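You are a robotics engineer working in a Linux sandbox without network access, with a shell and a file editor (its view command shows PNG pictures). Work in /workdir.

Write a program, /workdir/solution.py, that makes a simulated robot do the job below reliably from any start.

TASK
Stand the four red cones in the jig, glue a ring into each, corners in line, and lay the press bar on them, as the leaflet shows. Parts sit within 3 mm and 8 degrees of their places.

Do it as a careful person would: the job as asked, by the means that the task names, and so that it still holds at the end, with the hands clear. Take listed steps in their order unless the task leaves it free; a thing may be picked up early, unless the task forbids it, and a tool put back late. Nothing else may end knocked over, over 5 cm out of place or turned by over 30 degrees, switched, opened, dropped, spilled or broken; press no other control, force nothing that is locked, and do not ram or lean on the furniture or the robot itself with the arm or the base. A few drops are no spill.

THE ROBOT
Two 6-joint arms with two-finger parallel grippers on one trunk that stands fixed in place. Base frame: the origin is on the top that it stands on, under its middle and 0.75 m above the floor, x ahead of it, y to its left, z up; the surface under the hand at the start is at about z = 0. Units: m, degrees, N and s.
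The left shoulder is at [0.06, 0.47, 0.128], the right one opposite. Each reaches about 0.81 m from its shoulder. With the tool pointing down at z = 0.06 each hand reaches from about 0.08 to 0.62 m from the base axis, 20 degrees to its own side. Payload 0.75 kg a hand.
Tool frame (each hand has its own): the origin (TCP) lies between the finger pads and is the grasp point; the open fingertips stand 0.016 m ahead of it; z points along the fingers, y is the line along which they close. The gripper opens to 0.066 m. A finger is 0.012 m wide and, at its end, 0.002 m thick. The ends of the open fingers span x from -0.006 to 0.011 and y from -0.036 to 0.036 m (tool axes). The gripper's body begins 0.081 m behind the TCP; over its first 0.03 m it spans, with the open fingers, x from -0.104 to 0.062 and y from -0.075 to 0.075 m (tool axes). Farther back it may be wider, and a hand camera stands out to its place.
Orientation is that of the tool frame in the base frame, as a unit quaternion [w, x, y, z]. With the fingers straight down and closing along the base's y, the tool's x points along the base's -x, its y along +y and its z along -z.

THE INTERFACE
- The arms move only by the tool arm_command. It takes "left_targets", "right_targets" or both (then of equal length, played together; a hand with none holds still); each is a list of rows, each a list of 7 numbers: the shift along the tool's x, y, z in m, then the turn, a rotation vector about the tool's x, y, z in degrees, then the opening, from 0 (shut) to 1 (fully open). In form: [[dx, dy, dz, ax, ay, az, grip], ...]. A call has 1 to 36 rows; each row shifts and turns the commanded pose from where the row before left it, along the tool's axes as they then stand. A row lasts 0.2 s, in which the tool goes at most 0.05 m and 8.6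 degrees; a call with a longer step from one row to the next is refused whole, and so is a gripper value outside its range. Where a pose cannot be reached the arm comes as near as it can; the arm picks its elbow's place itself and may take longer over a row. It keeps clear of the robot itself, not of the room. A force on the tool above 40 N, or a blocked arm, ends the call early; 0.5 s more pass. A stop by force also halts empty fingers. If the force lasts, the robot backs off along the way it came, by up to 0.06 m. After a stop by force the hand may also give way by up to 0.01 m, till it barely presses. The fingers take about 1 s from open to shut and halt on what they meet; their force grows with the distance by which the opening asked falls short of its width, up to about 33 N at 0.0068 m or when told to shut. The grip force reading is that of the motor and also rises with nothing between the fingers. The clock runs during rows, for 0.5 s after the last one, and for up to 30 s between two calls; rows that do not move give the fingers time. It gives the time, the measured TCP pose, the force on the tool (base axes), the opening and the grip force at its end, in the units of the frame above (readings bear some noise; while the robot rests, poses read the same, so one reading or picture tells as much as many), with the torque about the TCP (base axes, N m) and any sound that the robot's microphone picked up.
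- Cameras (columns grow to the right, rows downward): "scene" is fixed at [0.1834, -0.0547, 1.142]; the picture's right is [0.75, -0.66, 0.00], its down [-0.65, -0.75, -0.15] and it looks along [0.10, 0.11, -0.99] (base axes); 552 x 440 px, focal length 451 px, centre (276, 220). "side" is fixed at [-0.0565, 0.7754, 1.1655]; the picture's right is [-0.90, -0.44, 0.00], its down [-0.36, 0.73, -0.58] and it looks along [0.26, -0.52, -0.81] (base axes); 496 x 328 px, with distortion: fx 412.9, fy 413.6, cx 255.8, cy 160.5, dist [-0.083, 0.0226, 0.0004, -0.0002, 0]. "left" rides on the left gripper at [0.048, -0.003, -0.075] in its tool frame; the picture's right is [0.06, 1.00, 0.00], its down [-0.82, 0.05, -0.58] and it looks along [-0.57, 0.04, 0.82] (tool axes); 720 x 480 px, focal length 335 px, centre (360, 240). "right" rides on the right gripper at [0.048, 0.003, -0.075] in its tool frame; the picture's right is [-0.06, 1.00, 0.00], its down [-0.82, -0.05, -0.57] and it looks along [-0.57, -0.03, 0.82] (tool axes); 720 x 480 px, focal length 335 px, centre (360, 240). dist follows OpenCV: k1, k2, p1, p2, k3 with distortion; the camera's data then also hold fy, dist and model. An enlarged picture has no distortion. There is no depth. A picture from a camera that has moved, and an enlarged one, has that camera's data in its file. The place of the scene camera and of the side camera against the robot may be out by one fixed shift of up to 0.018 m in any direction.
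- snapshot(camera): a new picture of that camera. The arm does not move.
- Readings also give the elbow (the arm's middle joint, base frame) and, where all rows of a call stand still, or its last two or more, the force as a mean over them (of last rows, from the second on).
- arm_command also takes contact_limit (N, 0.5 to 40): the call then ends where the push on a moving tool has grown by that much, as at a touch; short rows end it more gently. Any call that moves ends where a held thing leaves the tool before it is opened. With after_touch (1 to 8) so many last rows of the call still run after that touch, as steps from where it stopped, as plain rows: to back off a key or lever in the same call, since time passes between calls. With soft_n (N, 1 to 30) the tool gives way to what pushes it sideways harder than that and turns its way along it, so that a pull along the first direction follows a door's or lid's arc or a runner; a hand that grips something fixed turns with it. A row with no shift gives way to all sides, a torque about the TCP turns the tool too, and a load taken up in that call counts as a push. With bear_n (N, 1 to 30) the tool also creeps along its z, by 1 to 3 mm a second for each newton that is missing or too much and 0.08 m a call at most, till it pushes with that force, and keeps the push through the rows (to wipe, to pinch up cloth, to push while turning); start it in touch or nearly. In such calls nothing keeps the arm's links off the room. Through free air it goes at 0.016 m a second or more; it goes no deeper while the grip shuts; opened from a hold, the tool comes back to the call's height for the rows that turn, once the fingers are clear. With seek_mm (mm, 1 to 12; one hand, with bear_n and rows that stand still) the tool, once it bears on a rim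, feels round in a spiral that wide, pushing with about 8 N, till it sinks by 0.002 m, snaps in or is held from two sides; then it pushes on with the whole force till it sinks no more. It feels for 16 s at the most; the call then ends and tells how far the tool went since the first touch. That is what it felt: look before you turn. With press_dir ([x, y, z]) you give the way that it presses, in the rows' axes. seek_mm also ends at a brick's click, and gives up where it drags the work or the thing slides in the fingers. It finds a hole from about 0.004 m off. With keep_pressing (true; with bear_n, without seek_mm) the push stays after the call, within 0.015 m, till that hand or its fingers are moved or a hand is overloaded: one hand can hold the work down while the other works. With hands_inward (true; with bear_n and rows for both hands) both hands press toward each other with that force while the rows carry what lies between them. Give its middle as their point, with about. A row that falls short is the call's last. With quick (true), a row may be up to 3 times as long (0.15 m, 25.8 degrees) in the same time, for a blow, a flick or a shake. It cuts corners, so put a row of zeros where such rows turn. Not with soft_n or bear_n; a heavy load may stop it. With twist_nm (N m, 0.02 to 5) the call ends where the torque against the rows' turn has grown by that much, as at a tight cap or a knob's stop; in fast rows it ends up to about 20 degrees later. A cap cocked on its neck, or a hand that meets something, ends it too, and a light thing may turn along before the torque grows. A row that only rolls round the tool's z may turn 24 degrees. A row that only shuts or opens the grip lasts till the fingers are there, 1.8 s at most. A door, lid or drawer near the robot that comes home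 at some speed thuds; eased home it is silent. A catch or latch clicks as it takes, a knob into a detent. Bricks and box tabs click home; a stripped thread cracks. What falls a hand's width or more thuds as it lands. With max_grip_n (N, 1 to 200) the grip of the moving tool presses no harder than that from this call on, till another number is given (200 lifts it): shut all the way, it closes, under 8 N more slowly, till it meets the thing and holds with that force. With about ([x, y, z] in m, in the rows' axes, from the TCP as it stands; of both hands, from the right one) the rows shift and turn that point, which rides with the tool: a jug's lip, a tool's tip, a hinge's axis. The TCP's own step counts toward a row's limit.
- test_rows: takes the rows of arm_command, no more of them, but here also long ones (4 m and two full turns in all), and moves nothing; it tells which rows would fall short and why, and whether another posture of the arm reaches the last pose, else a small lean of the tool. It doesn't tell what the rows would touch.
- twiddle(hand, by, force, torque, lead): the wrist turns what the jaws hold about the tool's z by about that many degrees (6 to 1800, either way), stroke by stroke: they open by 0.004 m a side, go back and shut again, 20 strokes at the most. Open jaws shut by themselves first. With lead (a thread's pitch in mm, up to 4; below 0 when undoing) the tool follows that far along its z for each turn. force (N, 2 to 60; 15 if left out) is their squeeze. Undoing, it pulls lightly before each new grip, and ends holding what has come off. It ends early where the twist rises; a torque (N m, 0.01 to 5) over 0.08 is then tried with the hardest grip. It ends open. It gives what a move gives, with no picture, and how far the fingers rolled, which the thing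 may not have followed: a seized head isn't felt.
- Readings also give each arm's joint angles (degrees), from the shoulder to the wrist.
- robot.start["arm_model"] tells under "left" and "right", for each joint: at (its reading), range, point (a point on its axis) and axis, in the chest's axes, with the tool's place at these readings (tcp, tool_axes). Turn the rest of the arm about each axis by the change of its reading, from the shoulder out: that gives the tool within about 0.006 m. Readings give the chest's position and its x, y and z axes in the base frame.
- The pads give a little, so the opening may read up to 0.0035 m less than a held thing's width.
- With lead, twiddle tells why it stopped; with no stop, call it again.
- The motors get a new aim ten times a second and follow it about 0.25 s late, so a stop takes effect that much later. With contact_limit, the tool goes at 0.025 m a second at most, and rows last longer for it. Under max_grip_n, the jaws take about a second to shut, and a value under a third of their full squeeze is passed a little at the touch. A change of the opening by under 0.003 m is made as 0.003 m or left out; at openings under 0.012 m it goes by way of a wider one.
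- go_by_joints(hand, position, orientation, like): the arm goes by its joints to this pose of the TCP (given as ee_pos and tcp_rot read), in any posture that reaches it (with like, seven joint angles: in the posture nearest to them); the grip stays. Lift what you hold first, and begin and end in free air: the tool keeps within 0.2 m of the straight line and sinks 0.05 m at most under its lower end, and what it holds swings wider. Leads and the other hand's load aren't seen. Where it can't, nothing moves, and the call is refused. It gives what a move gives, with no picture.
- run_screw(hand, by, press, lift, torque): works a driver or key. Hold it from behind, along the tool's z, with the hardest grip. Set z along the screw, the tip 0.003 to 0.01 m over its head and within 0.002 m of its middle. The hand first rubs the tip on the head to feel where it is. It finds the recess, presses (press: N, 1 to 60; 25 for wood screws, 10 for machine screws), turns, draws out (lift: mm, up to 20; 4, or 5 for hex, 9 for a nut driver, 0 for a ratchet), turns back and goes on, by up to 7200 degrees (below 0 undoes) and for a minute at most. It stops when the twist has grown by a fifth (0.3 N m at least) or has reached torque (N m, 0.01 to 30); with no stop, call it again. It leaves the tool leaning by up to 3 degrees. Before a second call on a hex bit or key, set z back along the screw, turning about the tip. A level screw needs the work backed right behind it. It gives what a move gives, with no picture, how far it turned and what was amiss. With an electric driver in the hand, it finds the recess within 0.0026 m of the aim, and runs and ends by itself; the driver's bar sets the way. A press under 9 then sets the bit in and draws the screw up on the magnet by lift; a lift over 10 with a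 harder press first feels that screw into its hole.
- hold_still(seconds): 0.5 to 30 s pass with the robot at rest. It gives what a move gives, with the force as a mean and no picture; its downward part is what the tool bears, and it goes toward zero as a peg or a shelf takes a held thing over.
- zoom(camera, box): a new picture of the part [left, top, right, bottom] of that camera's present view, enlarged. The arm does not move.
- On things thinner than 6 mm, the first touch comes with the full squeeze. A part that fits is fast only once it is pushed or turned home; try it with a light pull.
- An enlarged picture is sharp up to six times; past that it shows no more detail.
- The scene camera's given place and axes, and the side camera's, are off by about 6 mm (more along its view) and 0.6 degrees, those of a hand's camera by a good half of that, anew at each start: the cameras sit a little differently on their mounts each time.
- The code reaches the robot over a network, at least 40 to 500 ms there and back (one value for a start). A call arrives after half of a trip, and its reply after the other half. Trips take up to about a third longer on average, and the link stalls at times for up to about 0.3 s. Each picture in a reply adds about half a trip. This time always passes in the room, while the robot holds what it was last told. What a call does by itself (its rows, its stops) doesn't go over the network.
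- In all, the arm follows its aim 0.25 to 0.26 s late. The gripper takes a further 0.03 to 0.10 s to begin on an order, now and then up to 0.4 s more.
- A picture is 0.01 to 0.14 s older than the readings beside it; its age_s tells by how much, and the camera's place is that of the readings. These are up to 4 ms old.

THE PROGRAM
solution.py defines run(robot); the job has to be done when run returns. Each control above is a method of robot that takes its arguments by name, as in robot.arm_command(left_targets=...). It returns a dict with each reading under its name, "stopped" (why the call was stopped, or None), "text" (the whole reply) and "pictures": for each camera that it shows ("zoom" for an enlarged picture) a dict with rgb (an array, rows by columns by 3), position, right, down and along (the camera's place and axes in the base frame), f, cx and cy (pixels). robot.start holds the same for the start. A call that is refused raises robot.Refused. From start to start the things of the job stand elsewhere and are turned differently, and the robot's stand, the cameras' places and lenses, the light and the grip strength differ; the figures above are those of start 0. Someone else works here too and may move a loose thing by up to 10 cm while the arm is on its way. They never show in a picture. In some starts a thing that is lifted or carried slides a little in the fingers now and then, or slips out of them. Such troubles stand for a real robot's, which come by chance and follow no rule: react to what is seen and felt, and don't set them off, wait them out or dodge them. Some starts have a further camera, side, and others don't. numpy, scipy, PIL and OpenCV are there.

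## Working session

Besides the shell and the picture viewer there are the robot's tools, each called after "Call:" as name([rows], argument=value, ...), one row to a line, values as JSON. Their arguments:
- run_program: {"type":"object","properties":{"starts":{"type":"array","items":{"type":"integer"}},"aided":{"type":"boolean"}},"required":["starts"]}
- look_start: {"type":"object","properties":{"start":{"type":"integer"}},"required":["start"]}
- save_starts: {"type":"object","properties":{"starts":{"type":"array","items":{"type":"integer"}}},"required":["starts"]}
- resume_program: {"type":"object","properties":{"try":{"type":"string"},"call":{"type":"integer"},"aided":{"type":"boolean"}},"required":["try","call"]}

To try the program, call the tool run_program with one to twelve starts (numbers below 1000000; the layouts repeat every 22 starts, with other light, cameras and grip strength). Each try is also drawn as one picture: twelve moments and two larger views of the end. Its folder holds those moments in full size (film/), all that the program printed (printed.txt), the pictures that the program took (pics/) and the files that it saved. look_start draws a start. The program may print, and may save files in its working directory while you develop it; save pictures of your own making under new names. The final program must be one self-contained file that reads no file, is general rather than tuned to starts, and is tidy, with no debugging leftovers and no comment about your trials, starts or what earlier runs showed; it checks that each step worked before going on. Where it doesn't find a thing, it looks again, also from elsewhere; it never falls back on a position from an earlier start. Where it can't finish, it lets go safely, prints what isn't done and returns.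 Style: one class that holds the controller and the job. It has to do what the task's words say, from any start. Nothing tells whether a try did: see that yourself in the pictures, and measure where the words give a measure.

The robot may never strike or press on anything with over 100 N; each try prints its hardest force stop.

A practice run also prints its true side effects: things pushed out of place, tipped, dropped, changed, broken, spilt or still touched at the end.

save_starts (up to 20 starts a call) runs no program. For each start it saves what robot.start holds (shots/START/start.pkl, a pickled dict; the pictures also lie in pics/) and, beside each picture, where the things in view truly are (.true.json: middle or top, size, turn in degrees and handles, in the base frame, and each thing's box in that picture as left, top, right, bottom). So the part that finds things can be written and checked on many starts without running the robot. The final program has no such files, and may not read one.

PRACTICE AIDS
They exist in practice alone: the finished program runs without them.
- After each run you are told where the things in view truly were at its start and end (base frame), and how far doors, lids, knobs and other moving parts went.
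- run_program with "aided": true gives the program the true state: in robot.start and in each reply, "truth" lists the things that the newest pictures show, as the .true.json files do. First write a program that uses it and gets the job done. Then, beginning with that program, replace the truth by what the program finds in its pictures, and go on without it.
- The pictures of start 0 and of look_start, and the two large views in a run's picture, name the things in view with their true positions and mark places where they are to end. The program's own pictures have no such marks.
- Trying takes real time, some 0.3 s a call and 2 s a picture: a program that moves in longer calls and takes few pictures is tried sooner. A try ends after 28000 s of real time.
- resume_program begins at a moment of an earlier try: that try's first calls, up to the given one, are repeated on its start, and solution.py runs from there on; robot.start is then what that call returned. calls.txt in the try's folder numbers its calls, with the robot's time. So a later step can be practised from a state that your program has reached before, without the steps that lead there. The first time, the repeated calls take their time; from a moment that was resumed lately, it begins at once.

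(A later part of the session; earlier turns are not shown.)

```bash
cd /workdir; sed -n 1,380p src/f_core.py
```

```text
# ---------------------------------------------------------------- the controller

JOINT_DOUBT = spread(0.5, 0.6, 0.6, 1.8, 1.6, 3.2)
SLACK = spread(0.5, 0.5, 0.5, 1.8, 1.8, 1.8)
FIT_NOISE = spread(0.2, 0.2, 0.2, 0.3, 0.3, 0.3)
ON_BENCH = spread(0.2, 0.2, 14, 14, 14, 0.3)
TUMBLING = spread(13, 13, 13, 11, 11, 11)
IN_HAND = spread(7, 7, 7, 5, 5, 5)
CREEP = spread(0.3, 0.3, 0.3, 0.2, 0.2, 0.2)
MARGIN = 0.022
STAND_OFF = 0.075
WITHDRAWAL = 0.055
PARKED = np.array([0.0, -22, 82, 0, 112, 0])
LOOKOUTS = np.array([(0.3, -0.3, 0), (0.3, 0.3, 0), (0.15, -0.15, 0), (0.15, 0.15, 0), (0.45, -0.1, 0),
                     (0.4, -0.52, 0), (0.4, 0.52, 0)])
SEAT_HEIGHT = {"cone": 0.1165, "ring": 0.1005, "bar": 0.1165}
RING_BITE = 0.007
RING_ORDER = (3, 2, 1, 0)
OPEN_TIME = 52  # seconds within which a ring must follow its glue
MOST_STEPS = 36


def seats_of(label, socket):
    """The poses on the jig, all as good as each other, in which a part is to end."""
    y, turns = (0, (0, 180)) if label == "bar" else (SOCKET_Y[socket], range(0, 360, 60))
    return [pose((0, y, SEAT_HEIGHT[label]), turn(yaw * Z)) for yaw in turns]


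def glue_spot(socket, direction):
    """The middle of a cone's seat in a flat or a corner, on the jig."""
    radius = 0.0286 if direction % 60 == 0 else 0.0318
    return carry(seats_of("cone", socket)[0] @ spin(direction * Z), [radius, 0, -0.0044])


def levelled(label, place):
    """The pose nearest to a place in which a thing rests on the bench in its usual way."""
    rest = KINDS[label].rest
    spot = max((place @ spin(yaw * Z) @ inv(rest) for yaw in range(0, 360, 60)),
               key=lambda frame: frame[2, 2].round(6))
    return pose(spot[:3, 3] * [1, 1, 0], turn(heading(spot[:, 0]) * Z)) @ rest


def is_at_rest(label, place):
    level = levelled(label, place)
    sides = [angle_between(place[:3, 0], turn(yaw * level[:3, 2]) @ level[:3, 0]) for yaw in range(0, 360, 60)]
    return min(sides) < 12 and angle_between(place[:3, 2], level[:3, 2]) < 6 and abs(place - level)[2, 3] < 0.005


def lowest_point(parts, place):
    return min(carry(place, part.corners)[:, 2].min() for part in parts)


def pinch(height, yaw, slant, pad, roll=0):
    """The tool's pose on a thing, with a point (x, z) of the pads at a height on its axis."""
    return pose((0, 0, height), tool_axes(yaw, slant, roll)) @ pose((-pad[0], 0, -pad[1]))


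def ring_pinch(slant):
    """Across two flats, with just the fingers' ends below the rim."""
    lean = np.radians(abs(slant))
    return pinch(0.016, 30, slant, (0.0045, 0.016 - (RING_BITE - 0.0045 * np.sin(lean)) / np.cos(lean)))


def wall_pinch(yaw, radius, height, slant, roll):
    """Over a ring's sloping wall, with the end of one finger inside it and of one beneath."""
    return spin(yaw * Z) @ pose(-radius * X) @ pinch(height, 0, slant, (0.004, 0.016), roll)


def landings(label, grasp, opening):
    """The best ways, with their costs, to hold a thing over the bench in order to let it go.

    Where the hand can't hold it as it rests, it leans or hangs a little above, to right itself.
    """
    sort, ways = KINDS[label], []
    for lean in GRIPS[label].leans:
        tools = [sort.rest @ spin(yaw * Z) @ grasp @ spin(lean * Y) for yaw in range(0, 360, 60)]
        tool = min(tools, key=lambda tool: tool[2, 2].round(6))
        tool = raised(tool, -lowest_point(sort.parts, tool @ inv(grasp)))
        body, slant = placed_balls(tool, GRIPPER), angle_between(tool[:3, 2], -Z)
        drop = max(0, 0.003 - (body[:, 2] - body[:, 3]).min(), -lowest_point(fingertips(opening), tool))
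        if slant < 82 and drop < (0.003 if label == "bottle" else 0.04):
            ways.append((40 * abs(lean) + 30000 * drop + 60 * max(0, slant - 70), raised(tool, drop) @ inv(grasp)))
    return sorted(ways, key=lambda way: way[0])[:3]


# How each kind is handled: the grasps and the turns about its axis that give others, both with a
# cost; the grip's opening, width and force; the pace at which it is carried; the heights above
# its seat at which it arrives and is let go; the leans from which it falls back to rest.
HEXAGONAL = [(0, yaw) for yaw in range(0, 360, 60)]
GRIPS = {
    "cone": Record(grasps=[(abs(slant - 65) / 2 + roll / 6, pinch(-0.0325, 0, slant, (pad, 0.004), roll))
                           for slant in (58, 71, 85, 100) for roll, pad in ((0, -0.0045), (180, 0.0135))],
                   turns=HEXAGONAL, opening=FULL_OPENING, widths=(0.042, 0.063), force=15, pace=0.8,
                   hover=0.075, release=0.005, leans=range(-45, 46, 15)),
    "bottle": Record(grasps=[(4 * abs(68 - slant) + cost, pinch(0.043, 0, slant, (0.004, pad)))
                             for slant in (52, 60, 68, 74) for cost, pad in ((0, 0.004), (400, 0.0095))],
                     turns=[(60 * abs(np.sin(2 * yaw)) + 50 * abs(np.sin(yaw)), np.degrees(yaw))
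                            for yaw in np.radians(range(0, 360, 15))],
                     opening=FULL_OPENING, widths=(0.0165, 0.04), force=19, pace=1.25, leans=(-10, -5, 0, 5, 10, -90, 90)),
    "ring": Record(grasps=[(abs(slant - 8) / 2, ring_pinch(slant)) for slant in (-28, -15, 0, 15, 30, 42)],
                   turns=HEXAGONAL, opening=FULL_OPENING, widths=(0.052, 0.061), force=12, pace=1.1,
                   hover=0.045, release=RING_BITE + 0.003, leans=range(-90, 91, 10)),
    "bar": Record(grasps=[(abs(slant - 15), pinch(0.037, 90, slant, (0.0045, 0.009)))
                          for slant in (0, 8, 16, 28)],
                  turns=[(0, 0), (0, 180)], opening=0.036, widths=(0.014, 0.023), force=200, pace=0.7,
                  hover=0.06, release=0.001, leans=(-8, 0, 8)),
}

# The further grasps, and what else differs, for a thing that has fallen and may lie anyhow.
# A bottle that can't be stood up from where it lies is first laid down elsewhere.
AFTER_A_FALL = {
    "cone": [dict(grasps=[(cost, pinch(height, 0, slant, (0.0045, 0.005))) for slant in range(60, 301, 15)
                          for cost, height in ((30, -0.042), (120, -0.06))], widths=(0.025, 0.063))],
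    "bottle": [dict(grasps=[(cost, pinch(height, 0, slant, (0.004, pad)))
                            for slant in range(-168, 181, 12) for cost, height, pad in spots],
                    opening=opening, widths=(0.009, 0.04), **changes)
               for opening, spots, changes in (
                   (0.05, [(20, 0.043, 0.009), (100, 0.025, 0.009), (400, 0.035, 0.013)], {}),
                   (0.03, [(0, 0.069, 0.011)], {}),
                   (0.023, [(0, 0.069, 0.011), (100, 0.069, 0.0132)],
                    dict(turns=[(0, yaw) for yaw in np.arange(0, 360, 7.5)])))],
    "ring": [dict(grasps=[(cost, pinch(0.0153, 30, slant, (0.0045, 0.016 - bite)))
                          for slant in range(-165, 181, 15) for cost, bite in ((30, 0.006), (300, 0.002), (600, -0.003))
                          if bite > 0 or 45 < abs(slant) < 135]),
             dict(grasps=[(cost, wall_pinch(*spot, slant, roll)) for slant in (40, 47, 54) for roll in (-90, 90)
                          for cost, *spot in ((0, 0, 0.0225, 0.0108), (0, 30, 0.023, 0.01), (60, 30, 0.025, 0.0105))],
                  opening=0.017, widths=(0.005, 0.013), force=8)],
    "bar": [dict(grasps=[(30 + abs(slant), pinch(0.037, 90, slant, (0.0045, 0.009))) for slant in (-30, -15, 45)])],
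}


def stray_grip(label, attempt):
    """How to take a thing that lies amiss: in any way in which it can then be set down."""
    changes = AFTER_A_FALL[label][attempt % len(AFTER_A_FALL[label])]
    grip = Record(**{**vars(GRIPS[label]), **changes})
    grasps = grip.grasps + GRIPS[label].grasps * ("opening" not in changes)
    grip.grasps = [(cost + way[0], grasp) for cost, grasp in grasps
                   for way in landings(label, grasp, grip.opening)[:1]]
    return grip


class Assembly:
    """The robot's belief about the bench, its moves and the job.

    The belief is a Kalman filter over a tree of frames: hands, cameras and things, each placed
    in its parent. A step that goes wrong raises RuntimeError and is tried again after a new look.
    """

    def __init__(self, robot):
        self.robot = robot
        self.nodes, self.arms, self.slots = {}, {}, {}
        self.seated, self.homes, self.last_seen = {}, {}, {}
        self.handled, self.away = set(), set()
        self.fresh_until, self.last_let_go, self.unglued = [0.0] * 4, 0.0, []
        self.calibrated, self.upset, self.tries = False, False, Counter()
        self.doubt = np.zeros((0, 0))
        self.random = np.random.default_rng(0)
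        pictures = robot.start["pictures"]
        self.white = {camera: white_of(pictures[camera]) for camera in ("scene", *SIDE)}
        self.lenses = {camera: lens_of(pictures[camera]) for camera in self.white}
        self.set_node("scene camera", None, camera_pose(pictures["scene"]),
                      spread(0.7, 0.7, 0.6, 11, 11, 12))
        for hand in SIDE:
            self.arms[hand] = Record(offsets=np.zeros(6), grip=1.0, opening=FULL_OPENING, load=None,
                                     sag=np.zeros(6), way_out=[], shunned=[], adrift=False)
            self.set_doubt(hand + " joints", JOINT_DOUBT)
            self.set_node(hand, None, np.eye(4), SLACK)
            self.set_node(hand + " camera", hand, CAMERA_MOUNT[hand],
                          spread(0.3, 0.3, 0.3, 2.7, 2.7, 2.7))
        self.take_readings(robot.start)
        for hand in SIDE:
            self.restart_command(hand)

    # ------------------------------------------------------------ belief

    def set_doubt(self, name, doubt):
        if name not in self.slots:
            self.slots[name] = slice(len(self.doubt), len(self.doubt) + 6)
            self.doubt = np.pad(self.doubt, (0, 6))
        slot = self.slots[name]
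        self.doubt[slot], self.doubt[:, slot] = 0, 0
        self.doubt[slot, slot] = doubt

    def add_doubt(self, name, doubt):
        self.doubt[self.slots[name], self.slots[name]] += doubt

    def set_node(self, name, parent, local, doubt, wander=IN_HAND):
        """wander is how far the thing may have strayed when it isn't seen where it should be."""
        self.nodes[name] = Record(parent=parent, local=local, wander=wander)
        self.set_doubt(name, doubt)

    def forget(self, name):
        """A thing isn't where it was believed to be."""
        self.last_seen[label_of(name)] = self.place(name)[:3, 3]
        del self.nodes[name]

    def things(self, sort=None):
        return [name for name in self.nodes if label_of(name) in ([sort] if sort else KINDS)]

    def loose(self, sort=None):
        return [name for name in self.things(sort) if self.nodes[name].parent is None and name != "jig"]

    def joints(self, hand):
        return self.arms[hand].reading + self.arms[hand].offsets

    def place(self, name):
        """A frame's pose in the base frame."""
        if name is None:
            return np.eye(4)
        node = self.nodes[name]
        above = chain(name, self.joints(name))[-1] if name in SIDE else self.place(node.parent)
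        return above @ node.local

    def seen_from(self, origin, name):
        return inv(self.place(origin)) @ self.place(name)

    def slopes(self, name, origin=None):
        """Derivative, by the filter's state, of a frame's twist against another frame."""
        slopes = np.zeros((6, len(self.doubt)))
        if name in SIDE:
            back = inv(self.place(name))
            slopes[:, self.slots[name + " joints"]] = np.transpose(
                [adjoint(back @ frame)[:, :3] @ axis
                 for frame, axis in zip(chain(name, self.joints(name)), AXES)])
        elif self.nodes[name].parent:
            slopes = adjoint(inv(self.nodes[name].local)) @ self.slopes(self.nodes[name].parent)
        slopes[:, self.slots[name]] += np.eye(6)
        if origin:
            slopes -= adjoint(self.seen_from(name, origin)) @ self.slopes(origin)
        return slopes

    def doubt_between(self, origin, name):
        slopes = self.slopes(name, origin)
        return slopes @ self.doubt @ slopes.T + FIT_NOISE

    def hand_over(self, name, parent, doubt, wander=IN_HAND):
        """From now on the thing rides with another frame."""
        change = np.eye(len(self.doubt))
        change[self.slots[name]] = self.slopes(name, parent)
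        self.doubt = change @ self.doubt @ change.T
        self.nodes[name] = Record(parent=parent, local=self.seen_from(parent, name), wander=wander)
        self.add_doubt(name, doubt)

    def weigh(self, camera, name, fit):
        """The change of state that a fit calls for, the doubt it removes and how odd it is."""
        noise = FIT_NOISE * (max(0, 0.8 - fit.share) / 0.06) ** 2
        if name not in SIDE:
            depth = np.r_[0, 0, 0, 1000 * kind_of(name).rough * inv(fit.relative)[:3, 3]]
            noise += np.outer(depth, depth)
            if camera == "scene camera":
                noise += np.outer(kind_of(name).vague, kind_of(name).vague)
        slopes, prior = self.slopes(name, camera), inv(self.doubt_between(camera, name) + noise)
        miss = to_twist(inv(self.seen_from(camera, name)) @ fit.relative)
        left = inv(fit.information + prior)
        twist = left @ (fit.information @ miss + fit.pull)
        gain = self.doubt @ slopes.T @ prior
        return gain @ twist, gain @ (inv(prior) - left) @ gain.T, twist @ prior @ twist

    def absorb(self, camera, name, fit, wanted=True):
        """Takes a fit into the belief, unless it is too odd to be true; tells which.

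        The odd fit of a wanted thing means that it has strayed or, on the jig, that the hand has.
        """
        change, removed, oddness = self.weigh(camera, name, fit)
        if oddness > 22:
            hand = self.nodes[camera].parent
            if name == "jig" or name in self.seated.values():
                if hand and oddness < 150:
                    self.add_doubt(hand, 4 * SLACK)
            elif wanted:
                self.add_doubt(name, 4 * self.nodes[name].wander)
            change, removed, oddness = self.weigh(camera, name, fit)
            if oddness > 45:
                return False
        self.doubt -= (removed + removed.T) / 2
        for other, node in self.nodes.items():
            node.local = node.local @ from_twist(change[self.slots[other]])
        for hand, arm in self.arms.items():
            arm.offsets = arm.offsets + change[self.slots[hand + " joints"]]
        return True

    def fade_slack(self, hand, degrees):
        """What the joint offsets don't explain holds only near the posture where it was seen."""
        kept, slot = np.exp(-degrees / 150), self.slots[hand]
        self.nodes[hand].local = from_twist(kept * to_twist(self.nodes[hand].local))
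        self.doubt[slot] *= kept
        self.doubt[:, slot] *= kept
        self.add_doubt(hand, (1 - kept ** 2) * SLACK)

    # ------------------------------------------------------------ looking

    def view_of(self, camera, picture):
        view = make_view(picture, self.white[camera], self.place(camera + " camera"))
        view.source, view.camera = camera, camera + " camera"
        balls = np.vstack([self.arm_balls(hand) for hand in SIDE if hand != camera])
        view.balls = np.c_[carry(inv(view.frame), balls[:, :3]), balls[:, 3] + 0.004]
        return view

    def snapshot(self, camera):
        return self.view_of(camera, self.robot.snapshot(camera=camera)["pictures"][camera])

    def zoom(self, camera, points):
        """An enlarged picture that shows the points."""
        lens = Record(frame=self.place(camera + " camera"), **self.lenses[camera])
        pixels, size = pixel_of(lens, points), lens.size
        half = np.clip((np.ptp(pixels, axis=0) / size).max() * 1.25, 1 / 4, 1) * size / 2
        middle = np.clip((pixels.min(0) + pixels.max(0)) / 2, half, size - half)
        box = [int(round(edge)) for edge in (*(middle - half), *(middle + half))]
        return self.view_of(camera, self.robot.zoom(camera=camera, box=box)["pictures"]["zoom"])

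    def models(self, besides=None):
        """The solids that are known to stand about, each with its pose."""
        return [(kind_of(name).parts, self.place(name)) for name in self.things() if name != besides] + STANDS

    def blockers(self, view, name):
        """What may hide a thing in a view, with its pose relative to the camera."""
        models = self.models(name) + [(PLATE, footing) for footing in FOOTING.values()]
        if view.source in SIDE:
            models.append((finger_shadow(self.arms[view.source].width), self.place(view.source)))
        back = inv(self.place(view.camera))
        return [(parts, back @ place) for parts, place in models]

    def observe(self, view, name, wanted=False):
        """Corrects the belief by a thing's edges. None if they are out of sight, False if amiss.

        A wanted thing is also searched for farther from where it should be.
        """
        sort, blockers = kind_of(name), self.blockers(view, name)
        guess, doubt = self.seen_from(view.camera, name), self.doubt_between(view.camera, name)
        if (visible_edges(view, sort.parts, guess, blockers).colours != "any").sum() < sort.least:
            return None
        fit = fit_model(view, sort.parts, guess, 2 * doubt, blockers, sort.usual + 0.13, 6)
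        if fit.share < sort.usual + 0.05 and (wanted or name == "jig"):
            doubt = 6 * doubt + (name != "jig") * self.nodes[name].wander
            wider = fit_model(view, sort.parts, guess, doubt, blockers, sort.usual + 0.05, 10)
            if wider.share > fit.share + 0.08 and wider.count > fit.count:
                fit = wider
        if fit.share < (0.72 if wanted else 0.85) * sort.usual or fit.count < 0.7 * sort.least:
            return False
        return self.absorb(view.camera, name, fit, wanted)

    def sees(self, hand, name, *others):
        """Whether a new picture of the hand's camera shows the thing; the others are used if it shows them."""
        view = self.snapshot(hand)
        for other in others:
            self.observe(view, other)
        return bool(self.observe(view, name, True))

    def look_closely(self, camera, point, span, *names):
        """Uses what an enlarged picture round a point shows of the things; gives that picture."""
        view = self.zoom(camera, point + block(*[(-span, span)] * 2, [0]))
        for name in names:
            self.observe(view, name)
        return view

    def is_free(self, view, spot):
        """Whether no known thing, and no part of the robot, lies on the line of sight to a spot."""
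        return not (behind_balls(view, carry(inv(view.frame), [spot]))[0] or any(
            hidden(part, carry(inv(place), [spot]), carry(inv(place), view.frame[:3, 3]))[0]
            for parts, place in self.models() for part in parts))

    def room_round(self, balls, hollows=True):
        """Each ball's distance from the bench and from the known solids, hollow or not."""
        return np.min([gap_to_model(parts, place, balls) for parts, place in self.models() + [(FLOOR, pose())]
                       if hollows or not parts[0].hollow], axis=0)

    def missing(self, *labels):
        return [name for label in labels for name in names_of(label) if name not in self.nodes]

    def spots(self, view, label):
        """Where the view shows patches like those of a kind that no known thing accounts for."""
        return list(colour_spots(view, KINDS[label], map(self.place, self.things(label))))

    def set_on_bench(self, name, place, looseness):
        """Believes a thing to rest at about a place, as flat as it can lie."""
        into = adjoint(inv(kind_of(name).rest))
        doubt = spread(0.2, 0.2, looseness, looseness, looseness, 0.3)
        self.set_node(name, None, levelled(label_of(name), place), into @ doubt @ into.T,
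                      into @ ON_BENCH @ into.T)
```

```bash
cd /workdir; sed -n 380,720p src/f_core.py
```

```text
    def match_resting(self, camera, label, spot):
        """The best fit, in an enlarged picture, of a thing that rests with its patch at a spot."""
        sort, into = KINDS[label], adjoint(inv(KINDS[label].rest))
        view = self.look_closely(camera, spot, sort.span)
        blockers, fits = self.blockers(view, None), []
        doubt = into @ (ON_BENCH + spread(0.6, 0.6, 0, 0, 0, 10)) @ into.T
        for yaw in sort.headings:
            guess = inv(view.frame) @ pose(spot * [1, 1, 0], turn(yaw * Z)) @ sort.rest
            fits.append(fit_model(view, sort.parts, guess, doubt, blockers, tries=0))
            if len(fits) >= 4 and max(fit.share for fit in fits) > sort.usual:
                break
        return max(fits, key=lambda fit: fit.merit * (fit.count >= 20))

    def discover(self, view, label):
        """Adds the missing things of a kind that the view shows, unless they may have tumbled."""
        sort, fits = KINDS[label], []
        wanted = 0 if self.upset and sort.tumbled else len(self.missing(label))
        spots = filter(partial(self.is_free, view), self.spots(view, label) if wanted else ())
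        for spot in itertools.islice(spots, wanted + 5):
            if sum(fit.share > sort.usual for fit in fits) < wanted:
                fits.append(self.match_resting(view.source, label, spot))
        for fit in sorted(fits, key=lambda fit: -fit.merit):
            if self.missing(label) and fit.share > (1 if label == "jig" else 0.8) * sort.usual and fit.count >= 20:
                name, place = self.missing(label)[0], self.place(view.camera) @ fit.relative
                if self.is_free(view, carry(place @ inv(sort.rest), sort.height * Z)):
                    self.set_on_bench(name, place, 100)
                    self.absorb(view.camera, name, fit)

    def match_tumbled(self, view, label, spot):
        """The best fits of a thing that lies anyhow with its patch on the line of sight to a spot.

        It is tried as far down that line as it can lie, and on top of what the line meets.
        """
        sort, blockers, fits = KINDS[label], self.blockers(view, None), []
        line = on_plane(view, pixel_of(view, spot), np.arange(0.01, 0.2, 0.005)[:, None])
        deepest = min((point[2] for point in line if self.is_free(view, point)), default=0.2)
        top = line[self.room_round(np.c_[line, 0 * line[:, 0]]) < 0.005, 2].max(initial=0) + 0.005
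        for lying in sort.tumbled:
            low, into = max(deepest, -lowest_point(sort.parts, lying)), adjoint(inv(lying))
            for height in (low, top)[:1 + (top > low + 0.015)]:
                guess = inv(view.frame) @ pose(on_plane(view, pixel_of(view, spot), height)[0]) @ lying
                fits.append(fit_model(view, sort.parts, guess, into @ TUMBLING @ into.T, blockers, tries=0))
        fits = [fit_model(view, sort.parts, fit.relative, TUMBLING / 2, blockers, 0.9) for fit in ranked(fits)[:12]]
        return ranked(fits)

    def supported(self, view, label, fit):
        """A fit's pose, moved along the line of sight, as far as its size leaves open, to where it
        lies on something. None if it would float, or sink into the bench."""
        sort, place = KINDS[label], view.frame @ fit.relative
        sight = place[:3, 3] - view.frame[:3, 3]
        places = np.array([pose(share * sort.rough * sight) @ place for share in np.linspace(-2.5, 2.5, 41)])
        balls = placed_balls(places, sort.balls)
        if balls[0, :, 2].min() < -0.01 or self.room_round(balls[-1]).min() > 0.012:
            return None
        room = self.room_round(balls, hollows=False).min(1)
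        return places[abs(room).argmin()] if room.min() < 0 < room.max() else place

    def discover_tumbled(self, view, overview, label, spot):
        """Adds a missing thing that a hand's view shows toward a spot, as the overview bears out best."""
        sort, name, options = KINDS[label], self.missing(label)[0], []
        for fit in self.match_tumbled(view, label, spot):
            place = self.supported(view, label, fit)
            if place is not None and fit.share > 0.8 * sort.usual:
                check = fit_model(overview, sort.parts, inv(overview.frame) @ place, IN_HAND / 3,
                                  self.blockers(overview, None), tries=0)
                options.append((fit.merit * fit.count + check.merit * check.count, place))
        if options:
            place = max(options, key=lambda option: option[0])[1]
            if is_at_rest(label, place):
                self.set_on_bench(name, place, 6)
            else:
                self.set_node(name, None, place, IN_HAND)
            if self.observe(view, name):
                self.observe(overview, name)
            else:
                del self.nodes[name]

    def calibrate_camera(self, hand):
        """Finds how the hand's camera sits, from the fingertips that it sees."""
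        view = self.snapshot(hand)
        fit = fit_model(view, fingertips(self.arms[hand].width), self.seen_from(view.camera, hand),
                        self.doubt_between(view.camera, hand), good=0.9)
        if fit.share > 0.6:
            self.absorb(view.camera, hand, fit)
        return view

    # ------------------------------------------------------------ keeping clear

    def arm_balls(self, hand, joints=None, opening=0.0):
        frames = chain(hand, self.joints(hand) if joints is None else joints)
        fingers = finger_balls(max(self.arms[hand].width, opening))
        return np.concatenate([placed_balls(frames[1], UPPER_ARM), placed_balls(frames[3], FOREARM),
                               placed_balls(frames[6], GRIPPER), placed_balls(frames[6], fingers)], -2)

    def gaps(self, hand, path, touched=(), load=None):
        """For each posture and obstacle, the least distance from the arm and its load to it.

        Fingers and load may come near the touched things. load is a thing and its pose in the
        hand; without one, the fingers are taken to be open.
        """
        arm, path = self.arms[hand], np.atleast_2d(path)
        opening = max(arm.width, 0 if load else arm.opening)
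        balls = self.arm_balls(hand, path, opening)
        fingers = finger_balls(opening, KNUCKLE if "bench" in touched else FINGER)
        as_read = placed_balls(chain(hand, path - arm.offsets)[-1], np.vstack([GRIPPER, fingers]))
        upper, body = len(UPPER_ARM), len(UPPER_ARM) + len(FOREARM) + len(GRIPPER)
        if load:
            carried = placed_balls(chain(hand, path)[-1] @ load[1], kind_of(load[0]).balls)
            balls = np.concatenate([balls, carried], 1)
        checks = [(parts, place, balls[:, upper:]) for parts, place in STANDS + [(POLE, pose())]]
        checks += [(FLOOR, pose(), balls[:, :body if "bench" in touched else None]),
                   (NO_ENTRY, FOOTING[hand], as_read)]
        if "jig" in self.nodes:
            bench = pose(self.place("jig")[:3, 3])
            checks += [(WALLS, bench, balls), (LEAFLET, bench, balls[:, :body])]
        for name in self.things():
            if name != arm.load and not (load and name == load[0]):
                checks.append((kind_of(name).parts, self.place(name),
                               balls[:, :body if name in touched else None]))
        other = self.arm_balls(other_hand(hand))
        apart = norm(balls[:, :body, None, :3] - other[:, :3], axis=-1)
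        apart = (apart - balls[:, :body, None, 3] - other[:, 3]).min((1, 2)) - 0.02
        return np.stack([gap_to_model(*check).min(1) for check in checks] + [apart], 1)

    def posture(self, hand, tool):
        """The joint angles that bring the tool to a pose; None if the arm can't take them."""
        joints = solve_arm(hand, tool @ inv(self.nodes[hand].local))
        return None if joints is None or leeway(joints) < 0 else joints

    def strain(self, hand, tools, touched=(), load=None, leave=0.0):
        """A cost of passing through these tool poses, once the other arm is out of the way.

        It is high near joint limits and obstacles, and where the arm has been stopped before.
        """
        path = [self.posture(hand, tool) for tool in tools]
        if any(joints is None for joints in path) or abs(np.diff(path, axis=0)).max(initial=0) > 45:
            return np.inf
        gaps, room = self.gaps(hand, path, touched, load).min(0)[:-1], leeway(np.array(path))
        if gaps.min() < -leave or room < 3:
            return np.inf
        failures = sum(abs(path - joints).max(1).min() < 12 for joints in self.arms[hand].shunned)
        return 150 * ((ramp(-gaps, -0.025, 0) ** 2).sum() + ramp(-room, -20, 0) ** 2 + failures)

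    def load_of(self, hand):
        name = self.arms[hand].load
        return name and (name, self.nodes[name].local)

    def tracks(self, first, last, loaded):
        """Rough ways between two points: the straight one and, for a load, round the jig's near side."""
        tracks = [np.array([first, last])]
        if loaded:
            x, y, _ = self.place("jig")[:3, 3]
            ends = tracks[0].clip([-1, y - 0.28, -1], [x - 0.085, y + 0.28, 1])
            corners = ends + 0.04 * np.sign(ends[::-1] - ends) * Y * (abs(ends[:, 1:2] - y) < 0.17)
            tracks += [np.vstack([first, corners[picked], last]) for picked in ([0], [1], [0, 1])]
        return tracks

    def route(self, hand, start, goal):
        """A path of joint angles from the start to the goal that keeps clear of everything.

        Arches over some rough ways are tried first; the best is then bent at random.
        A load is carried low, not far and over free bench.
        """
        load = self.load_of(hand)
        ends = self.gaps(hand, [start, goal], load=load)
        crowd = KDTree(np.vstack([carry(self.place(name), kind_of(name).balls[:, :3])[:, :2] for name in self.things()
                                  if name != self.arms[hand].load] + [[0, 0]]))

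        def drafted(stops):
            path = np.vstack([np.linspace(a, b, 2 + int(abs(b - a).max() / 2))
                              for a, b in zip((start, *stops), (*stops, goal))])
            cost = 4 * efforts(hand, path).sum()
            if load:
                points = chain(hand, path)[-1][:, :3, 3]
                hazard = 4 * points[:, 2] + 4 * ramp(-crowd.query(points[:, :2])[0], -0.045, -0.015)
                cost += 150 * hazard[1:] @ norm(np.diff(points, axis=0), axis=1)
            return Record(stops=stops, path=path, cost=cost)

        def better(best, way):
            if way.cost < best.cost:
                gone = np.r_[0, np.cumsum(abs(np.diff(way.path, axis=0)).max(1))][:, None]
                wanted = np.minimum(ends[0] + (gone - 3) / 1200, ends[1] + (gone[-1] - gone - 3) / 1200)
                gaps = self.gaps(hand, way.path, load=load)
                lack = (wanted.clip(max=MARGIN) - gaps).clip(min=0) * 1000
                way.touches = (gaps < np.minimum(0.004, ends.min(0) - 0.002)).any()
                way.clear = lack.max() < 3 and not way.touches
                way.cost += (lack ** 2 * (1 + 9 * ramp(-gaps, -0.012, 0))).sum() + 500 * way.touches
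            return min(best, way, key=lambda way: way.cost)

        best = better(Record(cost=np.inf), drafted(np.linspace(start, goal, 7)[1:-1]))
        if load or not best.clear:
            tracks = self.tracks(*chain(hand, [start, goal])[-1][:, :3, 3], load)
            for way in sorted(map(drafted, arches(hand, start, goal, tracks)), key=lambda way: way.cost):
                best = better(best, way)
        for trial in range(900):
            if best.clear or trial >= 100 and not best.touches:
                return best.path
            moved = self.random.random((len(best.stops), 1)) < 0.4
            bend = moved * self.random.standard_normal(6) * self.random.choice((2, 5, 12))
            best = better(best, drafted(np.clip(best.stops + bend, LOWEST, HIGHEST)))
        raise RuntimeError(f"the {hand} arm finds no free way")

    # ------------------------------------------------------------ moving

    def take_readings(self, reply):
        self.clock = reply["time_s"]
        for hand, arm in self.arms.items():
            w, x, y, z = reply[hand + "_tcp_rot"]
            arm.tool = pose(reply[hand + "_ee_pos"], Rotation.from_quat([x, y, z, w]).as_matrix())
            arm.width = reply[hand + "_gripper_width"]
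            arm.reading = np.delete(reply[hand + "_joint angles"], 2) * joint_signs(hand)
            finer = solve_arm(hand, arm.tool)
            if finer is not None and abs(finer - arm.reading).max() < 0.6:
                arm.reading = finer

    def restart_command(self, hand):
        """At the start and after a stop, the commanded pose is the measured one."""
        arm = self.arms[hand]
        arm.command, arm.commanded_tool, arm.lean = arm.reading, arm.tool, np.zeros(6)

    def send(self, hand, rows, **options):
        arm = self.arms[hand]
        before = arm.reading
        reply = self.robot.arm_command(**{hand + "_targets": rows}, **options)
        self.take_readings(reply)
        self.fade_slack(hand, abs(arm.reading - before).sum())
        stopped = reply["stopped"] or ""
        short = "out of reach" in reply["text"] and np.any(np.array(rows)[:, :6])
        if stopped or short:
            self.restart_command(hand)
            arm.adrift = not stopped
        if "left the tool" in stopped:  # it may only have turned, as the fingers will show once they rest
            self.take_readings(self.robot.hold_still(seconds=1.0))
        if arm.load and arm.width < arm.least_width / 2:
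            name, arm.load, self.last_let_go = arm.load, None, self.clock
            self.forget(name)
            raise RuntimeError(f"the {name} slipped out of the fingers")
        if stopped or short:
            arm.shunned.append(self.joints(hand))
            raise RuntimeError(f"the {hand} arm was stopped: {stopped or 'out of reach'}")
        if arm.load:
            self.add_doubt(arm.load, CREEP)

    def realign(self, hand):
        """After a move that fell short the commanded pose is unknown, till it is given outright."""
        arm = self.arms[hand]
        x, y, z, w = Rotation.from_matrix(arm.commanded_tool[:3, :3]).as_quat().tolist()
        self.take_readings(self.robot.go_by_joints(
            hand=hand, position=arm.commanded_tool[:3, 3].tolist(), orientation=[w, x, y, z],
            like=np.insert(arm.command * joint_signs(hand), 2, 0).tolist()))
        arm.adrift = False

    def play(self, hand, path, speed, pressing=False):
        """Runs the arm along a path of joint angles.

        Each joint's command leads by the play that friction leaves it, on the side to which it
        last moved, and by its sag, which shows only while the arm isn't pressing on something.
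        """
        arm = self.arms[hand]
        aim = self.joints(hand)
        if not pressing:
            arm.sag = arm.command - aim - PLAY * arm.lean
        rows, arm.way_out = [], []
        for joints in paced(hand, path, speed):
            moves = abs(joints - aim) > 0.07
            arm.lean = np.where(moves, np.sign(joints - aim), arm.lean)
            aim = np.where(moves, joints, aim)
            arm.command = aim + arm.sag + PLAY * arm.lean
            goal = chain(hand, arm.command)[-1]
            whole = inv(arm.commanded_tool) @ goal
            pieces = 1 + int(max(norm(whole[:3, 3]) / 0.049, norm(rotvec(whole)) / 8.5))
            for tool in between(arm.commanded_tool, goal, pieces):
                step = inv(arm.commanded_tool) @ tool
                rows.append([*map(float, step[:3, 3]), *map(float, rotvec(step)), arm.grip])
                arm.commanded_tool = tool
        for first in range(0, len(rows), 36):
            self.send(hand, rows[first:first + 36])

    def line(self, hand, *tools):
        """A path of joint angles through tool poses, in straight lines."""
        path, last = [self.joints(hand)], self.place(hand)
        for tool in tools:
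            count = 1 + int(max(norm(tool[:3, 3] - last[:3, 3]) / 0.01, norm(rotvec(inv(last) @ tool)) / 3))
            path += [solve_arm(hand, step @ inv(self.nodes[hand].local))
                     for step in between(last, tool, count)]
            last = tool
        if any(joints is None or leeway(joints) < -3 for joints in path[1:]):
            raise RuntimeError(f"the {hand} arm can't reach there")

    def retreat(self, hand, *tools):
        """A line that leads away from something; where that is out of reach, the shoulder lifts the arm."""
        try:
            return self.line(hand, *tools)
        except RuntimeError:
            reach = max(0.25, norm((self.place(hand)[:3, 3] - SHOULDER[hand])[:2]))
            return self.joints(hand) - np.outer(np.linspace(0, np.degrees(0.05 / reach), 6), np.eye(6)[1])

    def glide(self, hand, *tools, speed=0.5, pressing=False):
        self.play(hand, self.line(hand, *tools), speed, pressing)

    def swing(self, hand, goal):
        """Goes to a posture by a free way, after gently leaving what the hand was at."""
        arm = self.arms[hand]
        out = self.retreat(hand, *arm.way_out)
        way = self.route(hand, out[-1], goal)
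        pace = GRIPS[label_of(arm.load)].pace if arm.load else 1.25
        speeds = np.repeat([0.7, pace], [len(out), len(way) - 1])
        self.play(hand, np.vstack([out, way]), speeds, pressing=len(out) > 1)

    def travel(self, hand, tool):
        goal = self.posture(hand, tool)
        if goal is None:
            raise RuntimeError(f"the {hand} arm can't reach there")
        self.swing(hand, goal)

    def miss(self, hand, tool):
        """How far the hand is from a tool pose, in mm."""
        twist = to_twist(inv(tool) @ self.place(hand))
        return norm(twist[3:]) + 0.7 * norm(twist[:3])

    def settle(self, hand, tool, within, speed=0.5, tries=5):
        """Glides to a tool pose and corrects till it is within so many mm, unless it is held up."""
        miss = np.inf
        for _ in range(tries):
            self.glide(hand, tool, speed=speed)
            before, miss = miss, self.miss(hand, tool)
            if miss < within:
                break
            if before > 9 and miss > max(9, 0.85 * before):
                self.arms[hand].shunned.append(self.joints(hand))
                raise RuntimeError(f"something is in the {hand} hand's way")

    def set_grip(self, hand, opening, **options):
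        arm = self.arms[hand]
        if arm.grip != opening / FULL_OPENING:
            arm.grip, arm.opening = opening / FULL_OPENING, opening or arm.opening
            self.send(hand, [[0, 0, 0, 0, 0, 0, arm.grip]] * 2, **options)
```

```bash
cd /workdir; sed -n 1,300p src/g_job.py
```

```text
    # ------------------------------------------------------------ finding things

    def park(self, *hands):
        for hand in hands:
            if abs(self.joints(hand) - PARKED).max() > 5:
                self.swing(hand, PARKED)
            if self.arms[hand].adrift:
                self.realign(hand)

    def check_seat(self, name):
        """Counts a part as seated if it has been seen close enough to a seat; tells whether."""
        label = label_of(name)
        for socket in range(KINDS[label].count if label in SEAT_HEIGHT else 0):
            for seat in seats_of(label, socket):
                miss = inv(seat) @ self.seen_from("jig", name)
                if norm(miss[:3, 3] / [1, 1, 2]) < 0.004 and norm(rotvec(miss)) < 7:
                    self.set_node(name, "jig", seat, spread(0.3, 0.3, 0.5, 0.4, 0.4, 0.4))
                    self.seated[label, socket] = name
                    if label == "ring" and self.last_let_go > self.fresh_until[socket] + 5:
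                        self.unglued.append(socket)
                    return True
        return False

    def close_up(self, name):
        return self.zoom("scene", carry(self.place(name), kind_of(name).balls[:, :3]))

    def review(self):
        """The scene camera tells which loose things have gone from their places, and where to."""
        view = self.snapshot("scene")
        if "jig" in self.nodes:
            self.observe(view, "jig")
        for name in self.loose():
            self.add_doubt(name, 0.01 * self.nodes[name].wander)
            if not self.observe(view, name) and self.observe(self.close_up(name), name) is False:
                self.forget(name)
        for label in KINDS:
            self.discover(view, label)

    def look_down(self, spot):
        """Takes a hand's camera above a spot, from a side that varies; gives its view."""
        column = np.array([[*spot[:2], height, 0] for height in np.arange(0.01, 0.15, 0.01)])
        top, options = column[self.room_round(column) < 0.015][-1, :3], []
        for hand, yaw, pitch in itertools.product(SIDE, range(-120, 121, 30), (-40, -25, -10, 10)):
            tool = pose(top, tool_axes(yaw, pitch)) @ pose((0.013, 0, -0.19))
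            cost = self.strain(hand, [tool]) + 60 * self.random.random()
            if cost < np.inf:
                eye = Record(frame=tool @ CAMERA_MOUNT[hand], balls=np.zeros((0, 4)))
                options.append((cost + self.effort(hand, tool) - 100 * self.is_free(eye, spot), hand, tool))
        if options:
            _, hand, tool = min(options, key=lambda option: option[0])
            self.park(other_hand(hand))
            self.travel(hand, tool)
            return self.snapshot(hand)

    def search(self, label):
        """Looks from above for the missing things of a kind: where their colour shows, and then all over."""
        last, looked = self.last_seen.get(label, LOOKOUTS[0]), []
        aims = sorted(enumerate(self.spots(self.snapshot("scene"), label)[:5]),
                      key=lambda pair: 0.05 * pair[0] + norm(pair[1] - last))
        aims = [spot for _, spot in aims] + [last * [1, 1, 0], *LOOKOUTS]
        while self.missing(label) and aims and len(looked) < 14:
            looked.append(aims.pop(0))
            overview = self.look_closely("scene", looked[-1], KINDS[label].span + 0.03)
            view = self.look_down(looked[-1])
            if view:
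                if "jig" in self.nodes:
                    self.observe(view, "jig")
                self.discover(view, label)
                for spot in self.spots(view, label)[:3]:
                    if norm(pixel_of(view, spot) - pixel_of(view, looked[-1])) < 110:
                        if self.missing(label):
                            self.discover_tumbled(view, overview, label, spot)
                    elif norm(spot - looked, axis=1).min() > 0.06 and norm(spot - looked[-1]) < 0.25:
                        aims.insert(0, spot)
            if self.missing(label):
                self.park(*SIDE)

    def home_of(self, name):
        """The pose, from the jig, in which a thing belongs on the bench: at first, where it is found."""
        return self.homes.setdefault(name, levelled(label_of(name), self.seen_from("jig", name)))

    def survey(self):
        """Looks with the scene camera, then with the hands', till all is found."""
        self.review()
        if self.missing(*KINDS):
            self.park(*SIDE)
            self.review()
        for label in KINDS:
            if self.missing(label):
                self.search(label)
            if self.missing("jig"):
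                raise RuntimeError("the jig isn't to be found")
        for name in self.loose():
            self.home_of(name)
            self.check_seat(name)

    def calibrate_arm(self, hand):
        """Finds how the arm's readings are out, from the bench as its camera sees it."""
        side = SIDE[hand]
        for spot, yaw, pitch in (((-0.03, 0.22, 0.24), -70, -5), ((0, 0.3, 0.2), 10, -25)):
            spot = self.place("jig")[:3, 3] + np.multiply(spot, [1, side, 1])
            self.travel(hand, pose(spot, tool_axes(yaw * side, pitch)))
            view = self.snapshot(hand)
            for name in self.things():
                self.observe(view, name)
        self.park(hand)

    # ------------------------------------------------------------ taking hold

    def way_in(self, hand, name, grasp, leave=0.0):
        """The cost of bringing the open hand round a thing and of lifting it, brushing by so much leave.

        The fingertips may rest on the bench only to get at the rim of an upturned ring.
        """
        tool = self.place(name) @ grasp
        upturned = label_of(name) == "ring" and self.place(name)[2, 2] < -0.9
        tips = lowest_point(fingertips(self.arms[hand].opening), tool) + 0.005 * upturned
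        if tool[2, 2] > -0.2 or tips < 0.0005 - leave:
            return np.inf
        tools = [tool @ pose(-STAND_OFF * Z), tool, lifted(hand, tool, 0.03)]
        return self.strain(hand, tools, (name, "bench"), leave=leave) + 100 * ramp(-tips, -0.003, 0)

    def best_grasp(self, names, grip, onward):
        """The easiest way to take one of some things; onward adds the cost of what follows."""
        options, best = [], Record(cost=np.inf)
        for hand, (awkward, style) in itertools.product(SIDE, grip.grasps):
            ways = []
            for name, (cost, yaw) in itertools.product(names, grip.turns):
                grasp = spin(yaw * Z) @ style
                cost += awkward + self.way_in(hand, name, grasp)
                if cost < np.inf:
                    cost += self.effort(hand, self.place(name) @ grasp)
                    ways.append(Record(cost=cost, hand=hand, name=name, grasp=grasp))
            options += sorted(ways, key=lambda way: way.cost)[:2]
        for way in sorted(options, key=lambda way: way.cost):
            if way.cost < best.cost:
                way.cost += onward(way.hand, way.name, way.grasp)
                best = min(best, way, key=lambda way: way.cost)
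        if best.cost == np.inf:
            self.away.add(names[0])
            raise RuntimeError(f"neither hand has a way to take the {names[0]}")
        return best.hand, best.name, best.grasp

    def effort(self, hand, tool):
        """A cost of a tool pose that takes long to reach or is far from the arm's easiest posture."""
        joints = self.posture(hand, tool)
        if joints is None:
            return np.inf
        moves = abs(joints - self.joints(hand)).max() + abs(self.joints(other_hand(hand)) - PARKED).max()
        return 0.1 * abs(joints - PARKED).sum() + 0.3 * moves

    def reach_for(self, hand, name, grasp):
        """Brings the open hand round a thing, looking at it all the way in.

        Tells whether that worked: if the thing turns out to lie otherwise, the hand draws back.
        """
        arm, first = self.arms[hand], self.place(name) @ grasp
        aim, limit = first, self.way_in(hand, name, grasp) + 200
        alike = [spin(yaw * Z) @ grasp for _, yaw in GRIPS[label_of(name)].turns]
        self.travel(hand, aim @ pose(-STAND_OFF * Z))
        for step in range(3):
            seen = self.sees(hand, name) if step else self.sees(hand, name, "jig")
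            grasp = min(alike, key=lambda option: norm(rotvec(inv(first) @ self.place(name) @ option)))
            change = to_twist(inv(aim) @ self.place(name) @ grasp)
            if not seen or norm(change[:3]) > 20 or norm(change[3:]) > (12 if step else 25) \
                    or self.way_in(hand, name, grasp, 0.001 + 0.001 * step) > limit:
                break
            aim = self.place(name) @ grasp
            lift = max(0, 0.002 - lowest_point(fingertips(arm.opening), aim))
            if step == 0:
                self.glide(hand, aim @ pose(-0.032 * Z), speed=0.7)
            elif norm((self.place(hand) - raised(aim, lift))[:3, 3]) > 0.0022:
                self.settle(hand, raised(aim, lift), 2, tries=2)
            if step > 1 or step == 1 and self.time_left() < 22:
                if lift > 0.001:
                    self.glide(hand, raised(self.place(hand), -lift), speed=0.3)
                return True
        if step:
            arm.shunned.append(self.joints(hand))
            self.glide(hand, aim @ pose(-STAND_OFF * Z))
        if not seen:
            self.forget(name)
            self.discover(self.snapshot(hand), label_of(name))
            if name not in self.nodes:
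                self.survey()
        return False

    def astray(self, label=None):
        """The loose things that have to be put back, since they lie amiss or out of the hands' way."""
        return [name for name in self.loose(label)
                if name in self.away or not is_at_rest(label_of(name), self.place(name))]

    def note_home(self, name):
        """A thing's home is where it is first taken from, unless someone has moved it since."""
        here = levelled(label_of(name), self.seen_from("jig", name))
        moved = norm(to_twist(inv(self.home_of(name)) @ here)) > 35
        if name not in self.astray() and (moved or name not in self.handled):
            self.homes[name] = here
        self.handled.add(name)

    def check_hold(self, hand, *others):
        """Looks at the load, which must still be held by the part by which it was taken."""
        arm = self.arms[hand]
        if not self.sees(hand, arm.load, *others):
            raise RuntimeError(f"the {arm.load} doesn't show in the hand")
        if arm.width < arm.least_width:
            raise RuntimeError(f"the {arm.load} has slid too far in the fingers")

    def pick(self, label, grip, among, onward):
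        """Grips one among the things of a kind and lifts it clear; gives the hand."""
        for hand in SIDE:
            self.set_grip(hand, grip.opening)
        for _ in range(5):
            if not among(label):
                raise RuntimeError(f"found no {label} to take")
            hand, name, grasp = self.best_grasp(among(label), grip, onward)
            self.park(other_hand(hand))
            if self.reach_for(hand, name, grasp):
                break
        else:
            raise RuntimeError(f"the {name} doesn't stay in one place")
        arm = self.arms[hand]
        self.note_home(name)
        self.set_grip(hand, 0, max_grip_n=grip.force)
        if not grip.widths[0] < arm.width < grip.widths[1]:
            self.forget(name)
            raise RuntimeError(f"the fingers missed the {name}")
        arm.load, arm.grasp, arm.least_width = name, self.seen_from(name, hand), grip.widths[0]
        self.away.add(name)
        self.hand_over(name, hand, spread(2, 2, 2, 1.5, 1.5, 1.5))
        tools = [lifted(hand, self.place(hand), height) for height in np.arange(0.02, 0.13, 0.015)]
        clear = (tool for tool in tools if self.strain(hand, [tool], load=self.load_of(hand)) < np.inf)
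        self.glide(hand, raised(next(clear, tools[0]), 0.01), speed=0.7)
        self.check_hold(hand)
        return hand

    # ------------------------------------------------------------ setting down

    def best_seat(self, hand, name, grasp, socket):
        """The cost of the easiest seat for a thing held so, and that seat."""
        label, options = label_of(name), []
        grip, touched = GRIPS[label], (name, self.seated.get(("cone", socket)))
        for seat in seats_of(label, socket):
            tools = [raised(self.place("jig") @ seat, height) @ grasp
                     for height in np.linspace(grip.hover, grip.release, 3)]
            cost = self.strain(hand, tools, touched)
            if cost < np.inf:
                cost += self.way_back(hand, tools[-1], touched)[0] + self.effort(hand, tools[0])
            options.append((cost, seat))
        return min(options, key=lambda option: option[0])

    def fetch(self, label, socket):
        """Takes a thing of a kind; gives the hand and the seat to which it is to go."""
        hand = self.pick(label, GRIPS[label], self.loose, lambda *way: self.best_seat(*way, socket)[0])
        name, held = self.load_of(hand)
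        cost, seat = self.best_seat(hand, name, inv(held), socket)
        if cost == np.inf:
            raise RuntimeError(f"the {name} can't be brought to its seat as it is held")
        return hand, seat

    def tool_for(self, hand, seat, height):
        """The tool pose that holds the hand's load at a height above a pose on the jig."""
        return raised(self.place("jig") @ seat, height) @ inv(self.load_of(hand)[1])

    def look_at_load(self, hand):
        """The hand's camera looks, and the scene camera at the nozzle and at the bar's holes."""
        name = self.arms[hand].load
        self.check_hold(hand, "jig", *self.things("cone"))
        for point in carry(self.place(name), CLOSE_UPS.get(name, np.zeros((0, 3)))):
            self.look_closely("scene", point, 0.08, "jig", *self.things("cone"), name)

    def hover(self, hand, seat, height):
        self.travel(hand, self.tool_for(hand, seat, height))
        self.look_at_load(hand)

    def bring(self, hand, seat, height, within):
        """Moves the load to a height above a pose on the jig, till it is seen there."""
        for _ in range(4):
            self.settle(hand, self.tool_for(hand, seat, height), within)
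            self.look_at_load(hand)
            if self.miss(hand, self.tool_for(hand, seat, height)) < within + 1.5:
                break

    def way_back(self, hand, tool, touched):
        """The cost of the easiest way for the open hand to draw back, and that way."""
        ways = []
        for swing in (0, 15, -15, 30, -30):
            swung = pose(tool[:3, 3], turn(swing * Z) @ tool[:3, :3])
            way = between(tool, swung @ pose(-WITHDRAWAL * Z), 3)
            ways.append((self.strain(hand, way, touched) + abs(swing), way))
        return min(ways, key=lambda way: way[0])

    def let_go(self, hand, *touched):
        """Opens the hand and plans its way out; fingers that are caught in something rise first."""
        arm = self.arms[hand]
        opening, arm.load = arm.opening, None
        self.set_grip(hand, opening)
        for _ in range(4):
            if arm.width < opening - 0.003:
```

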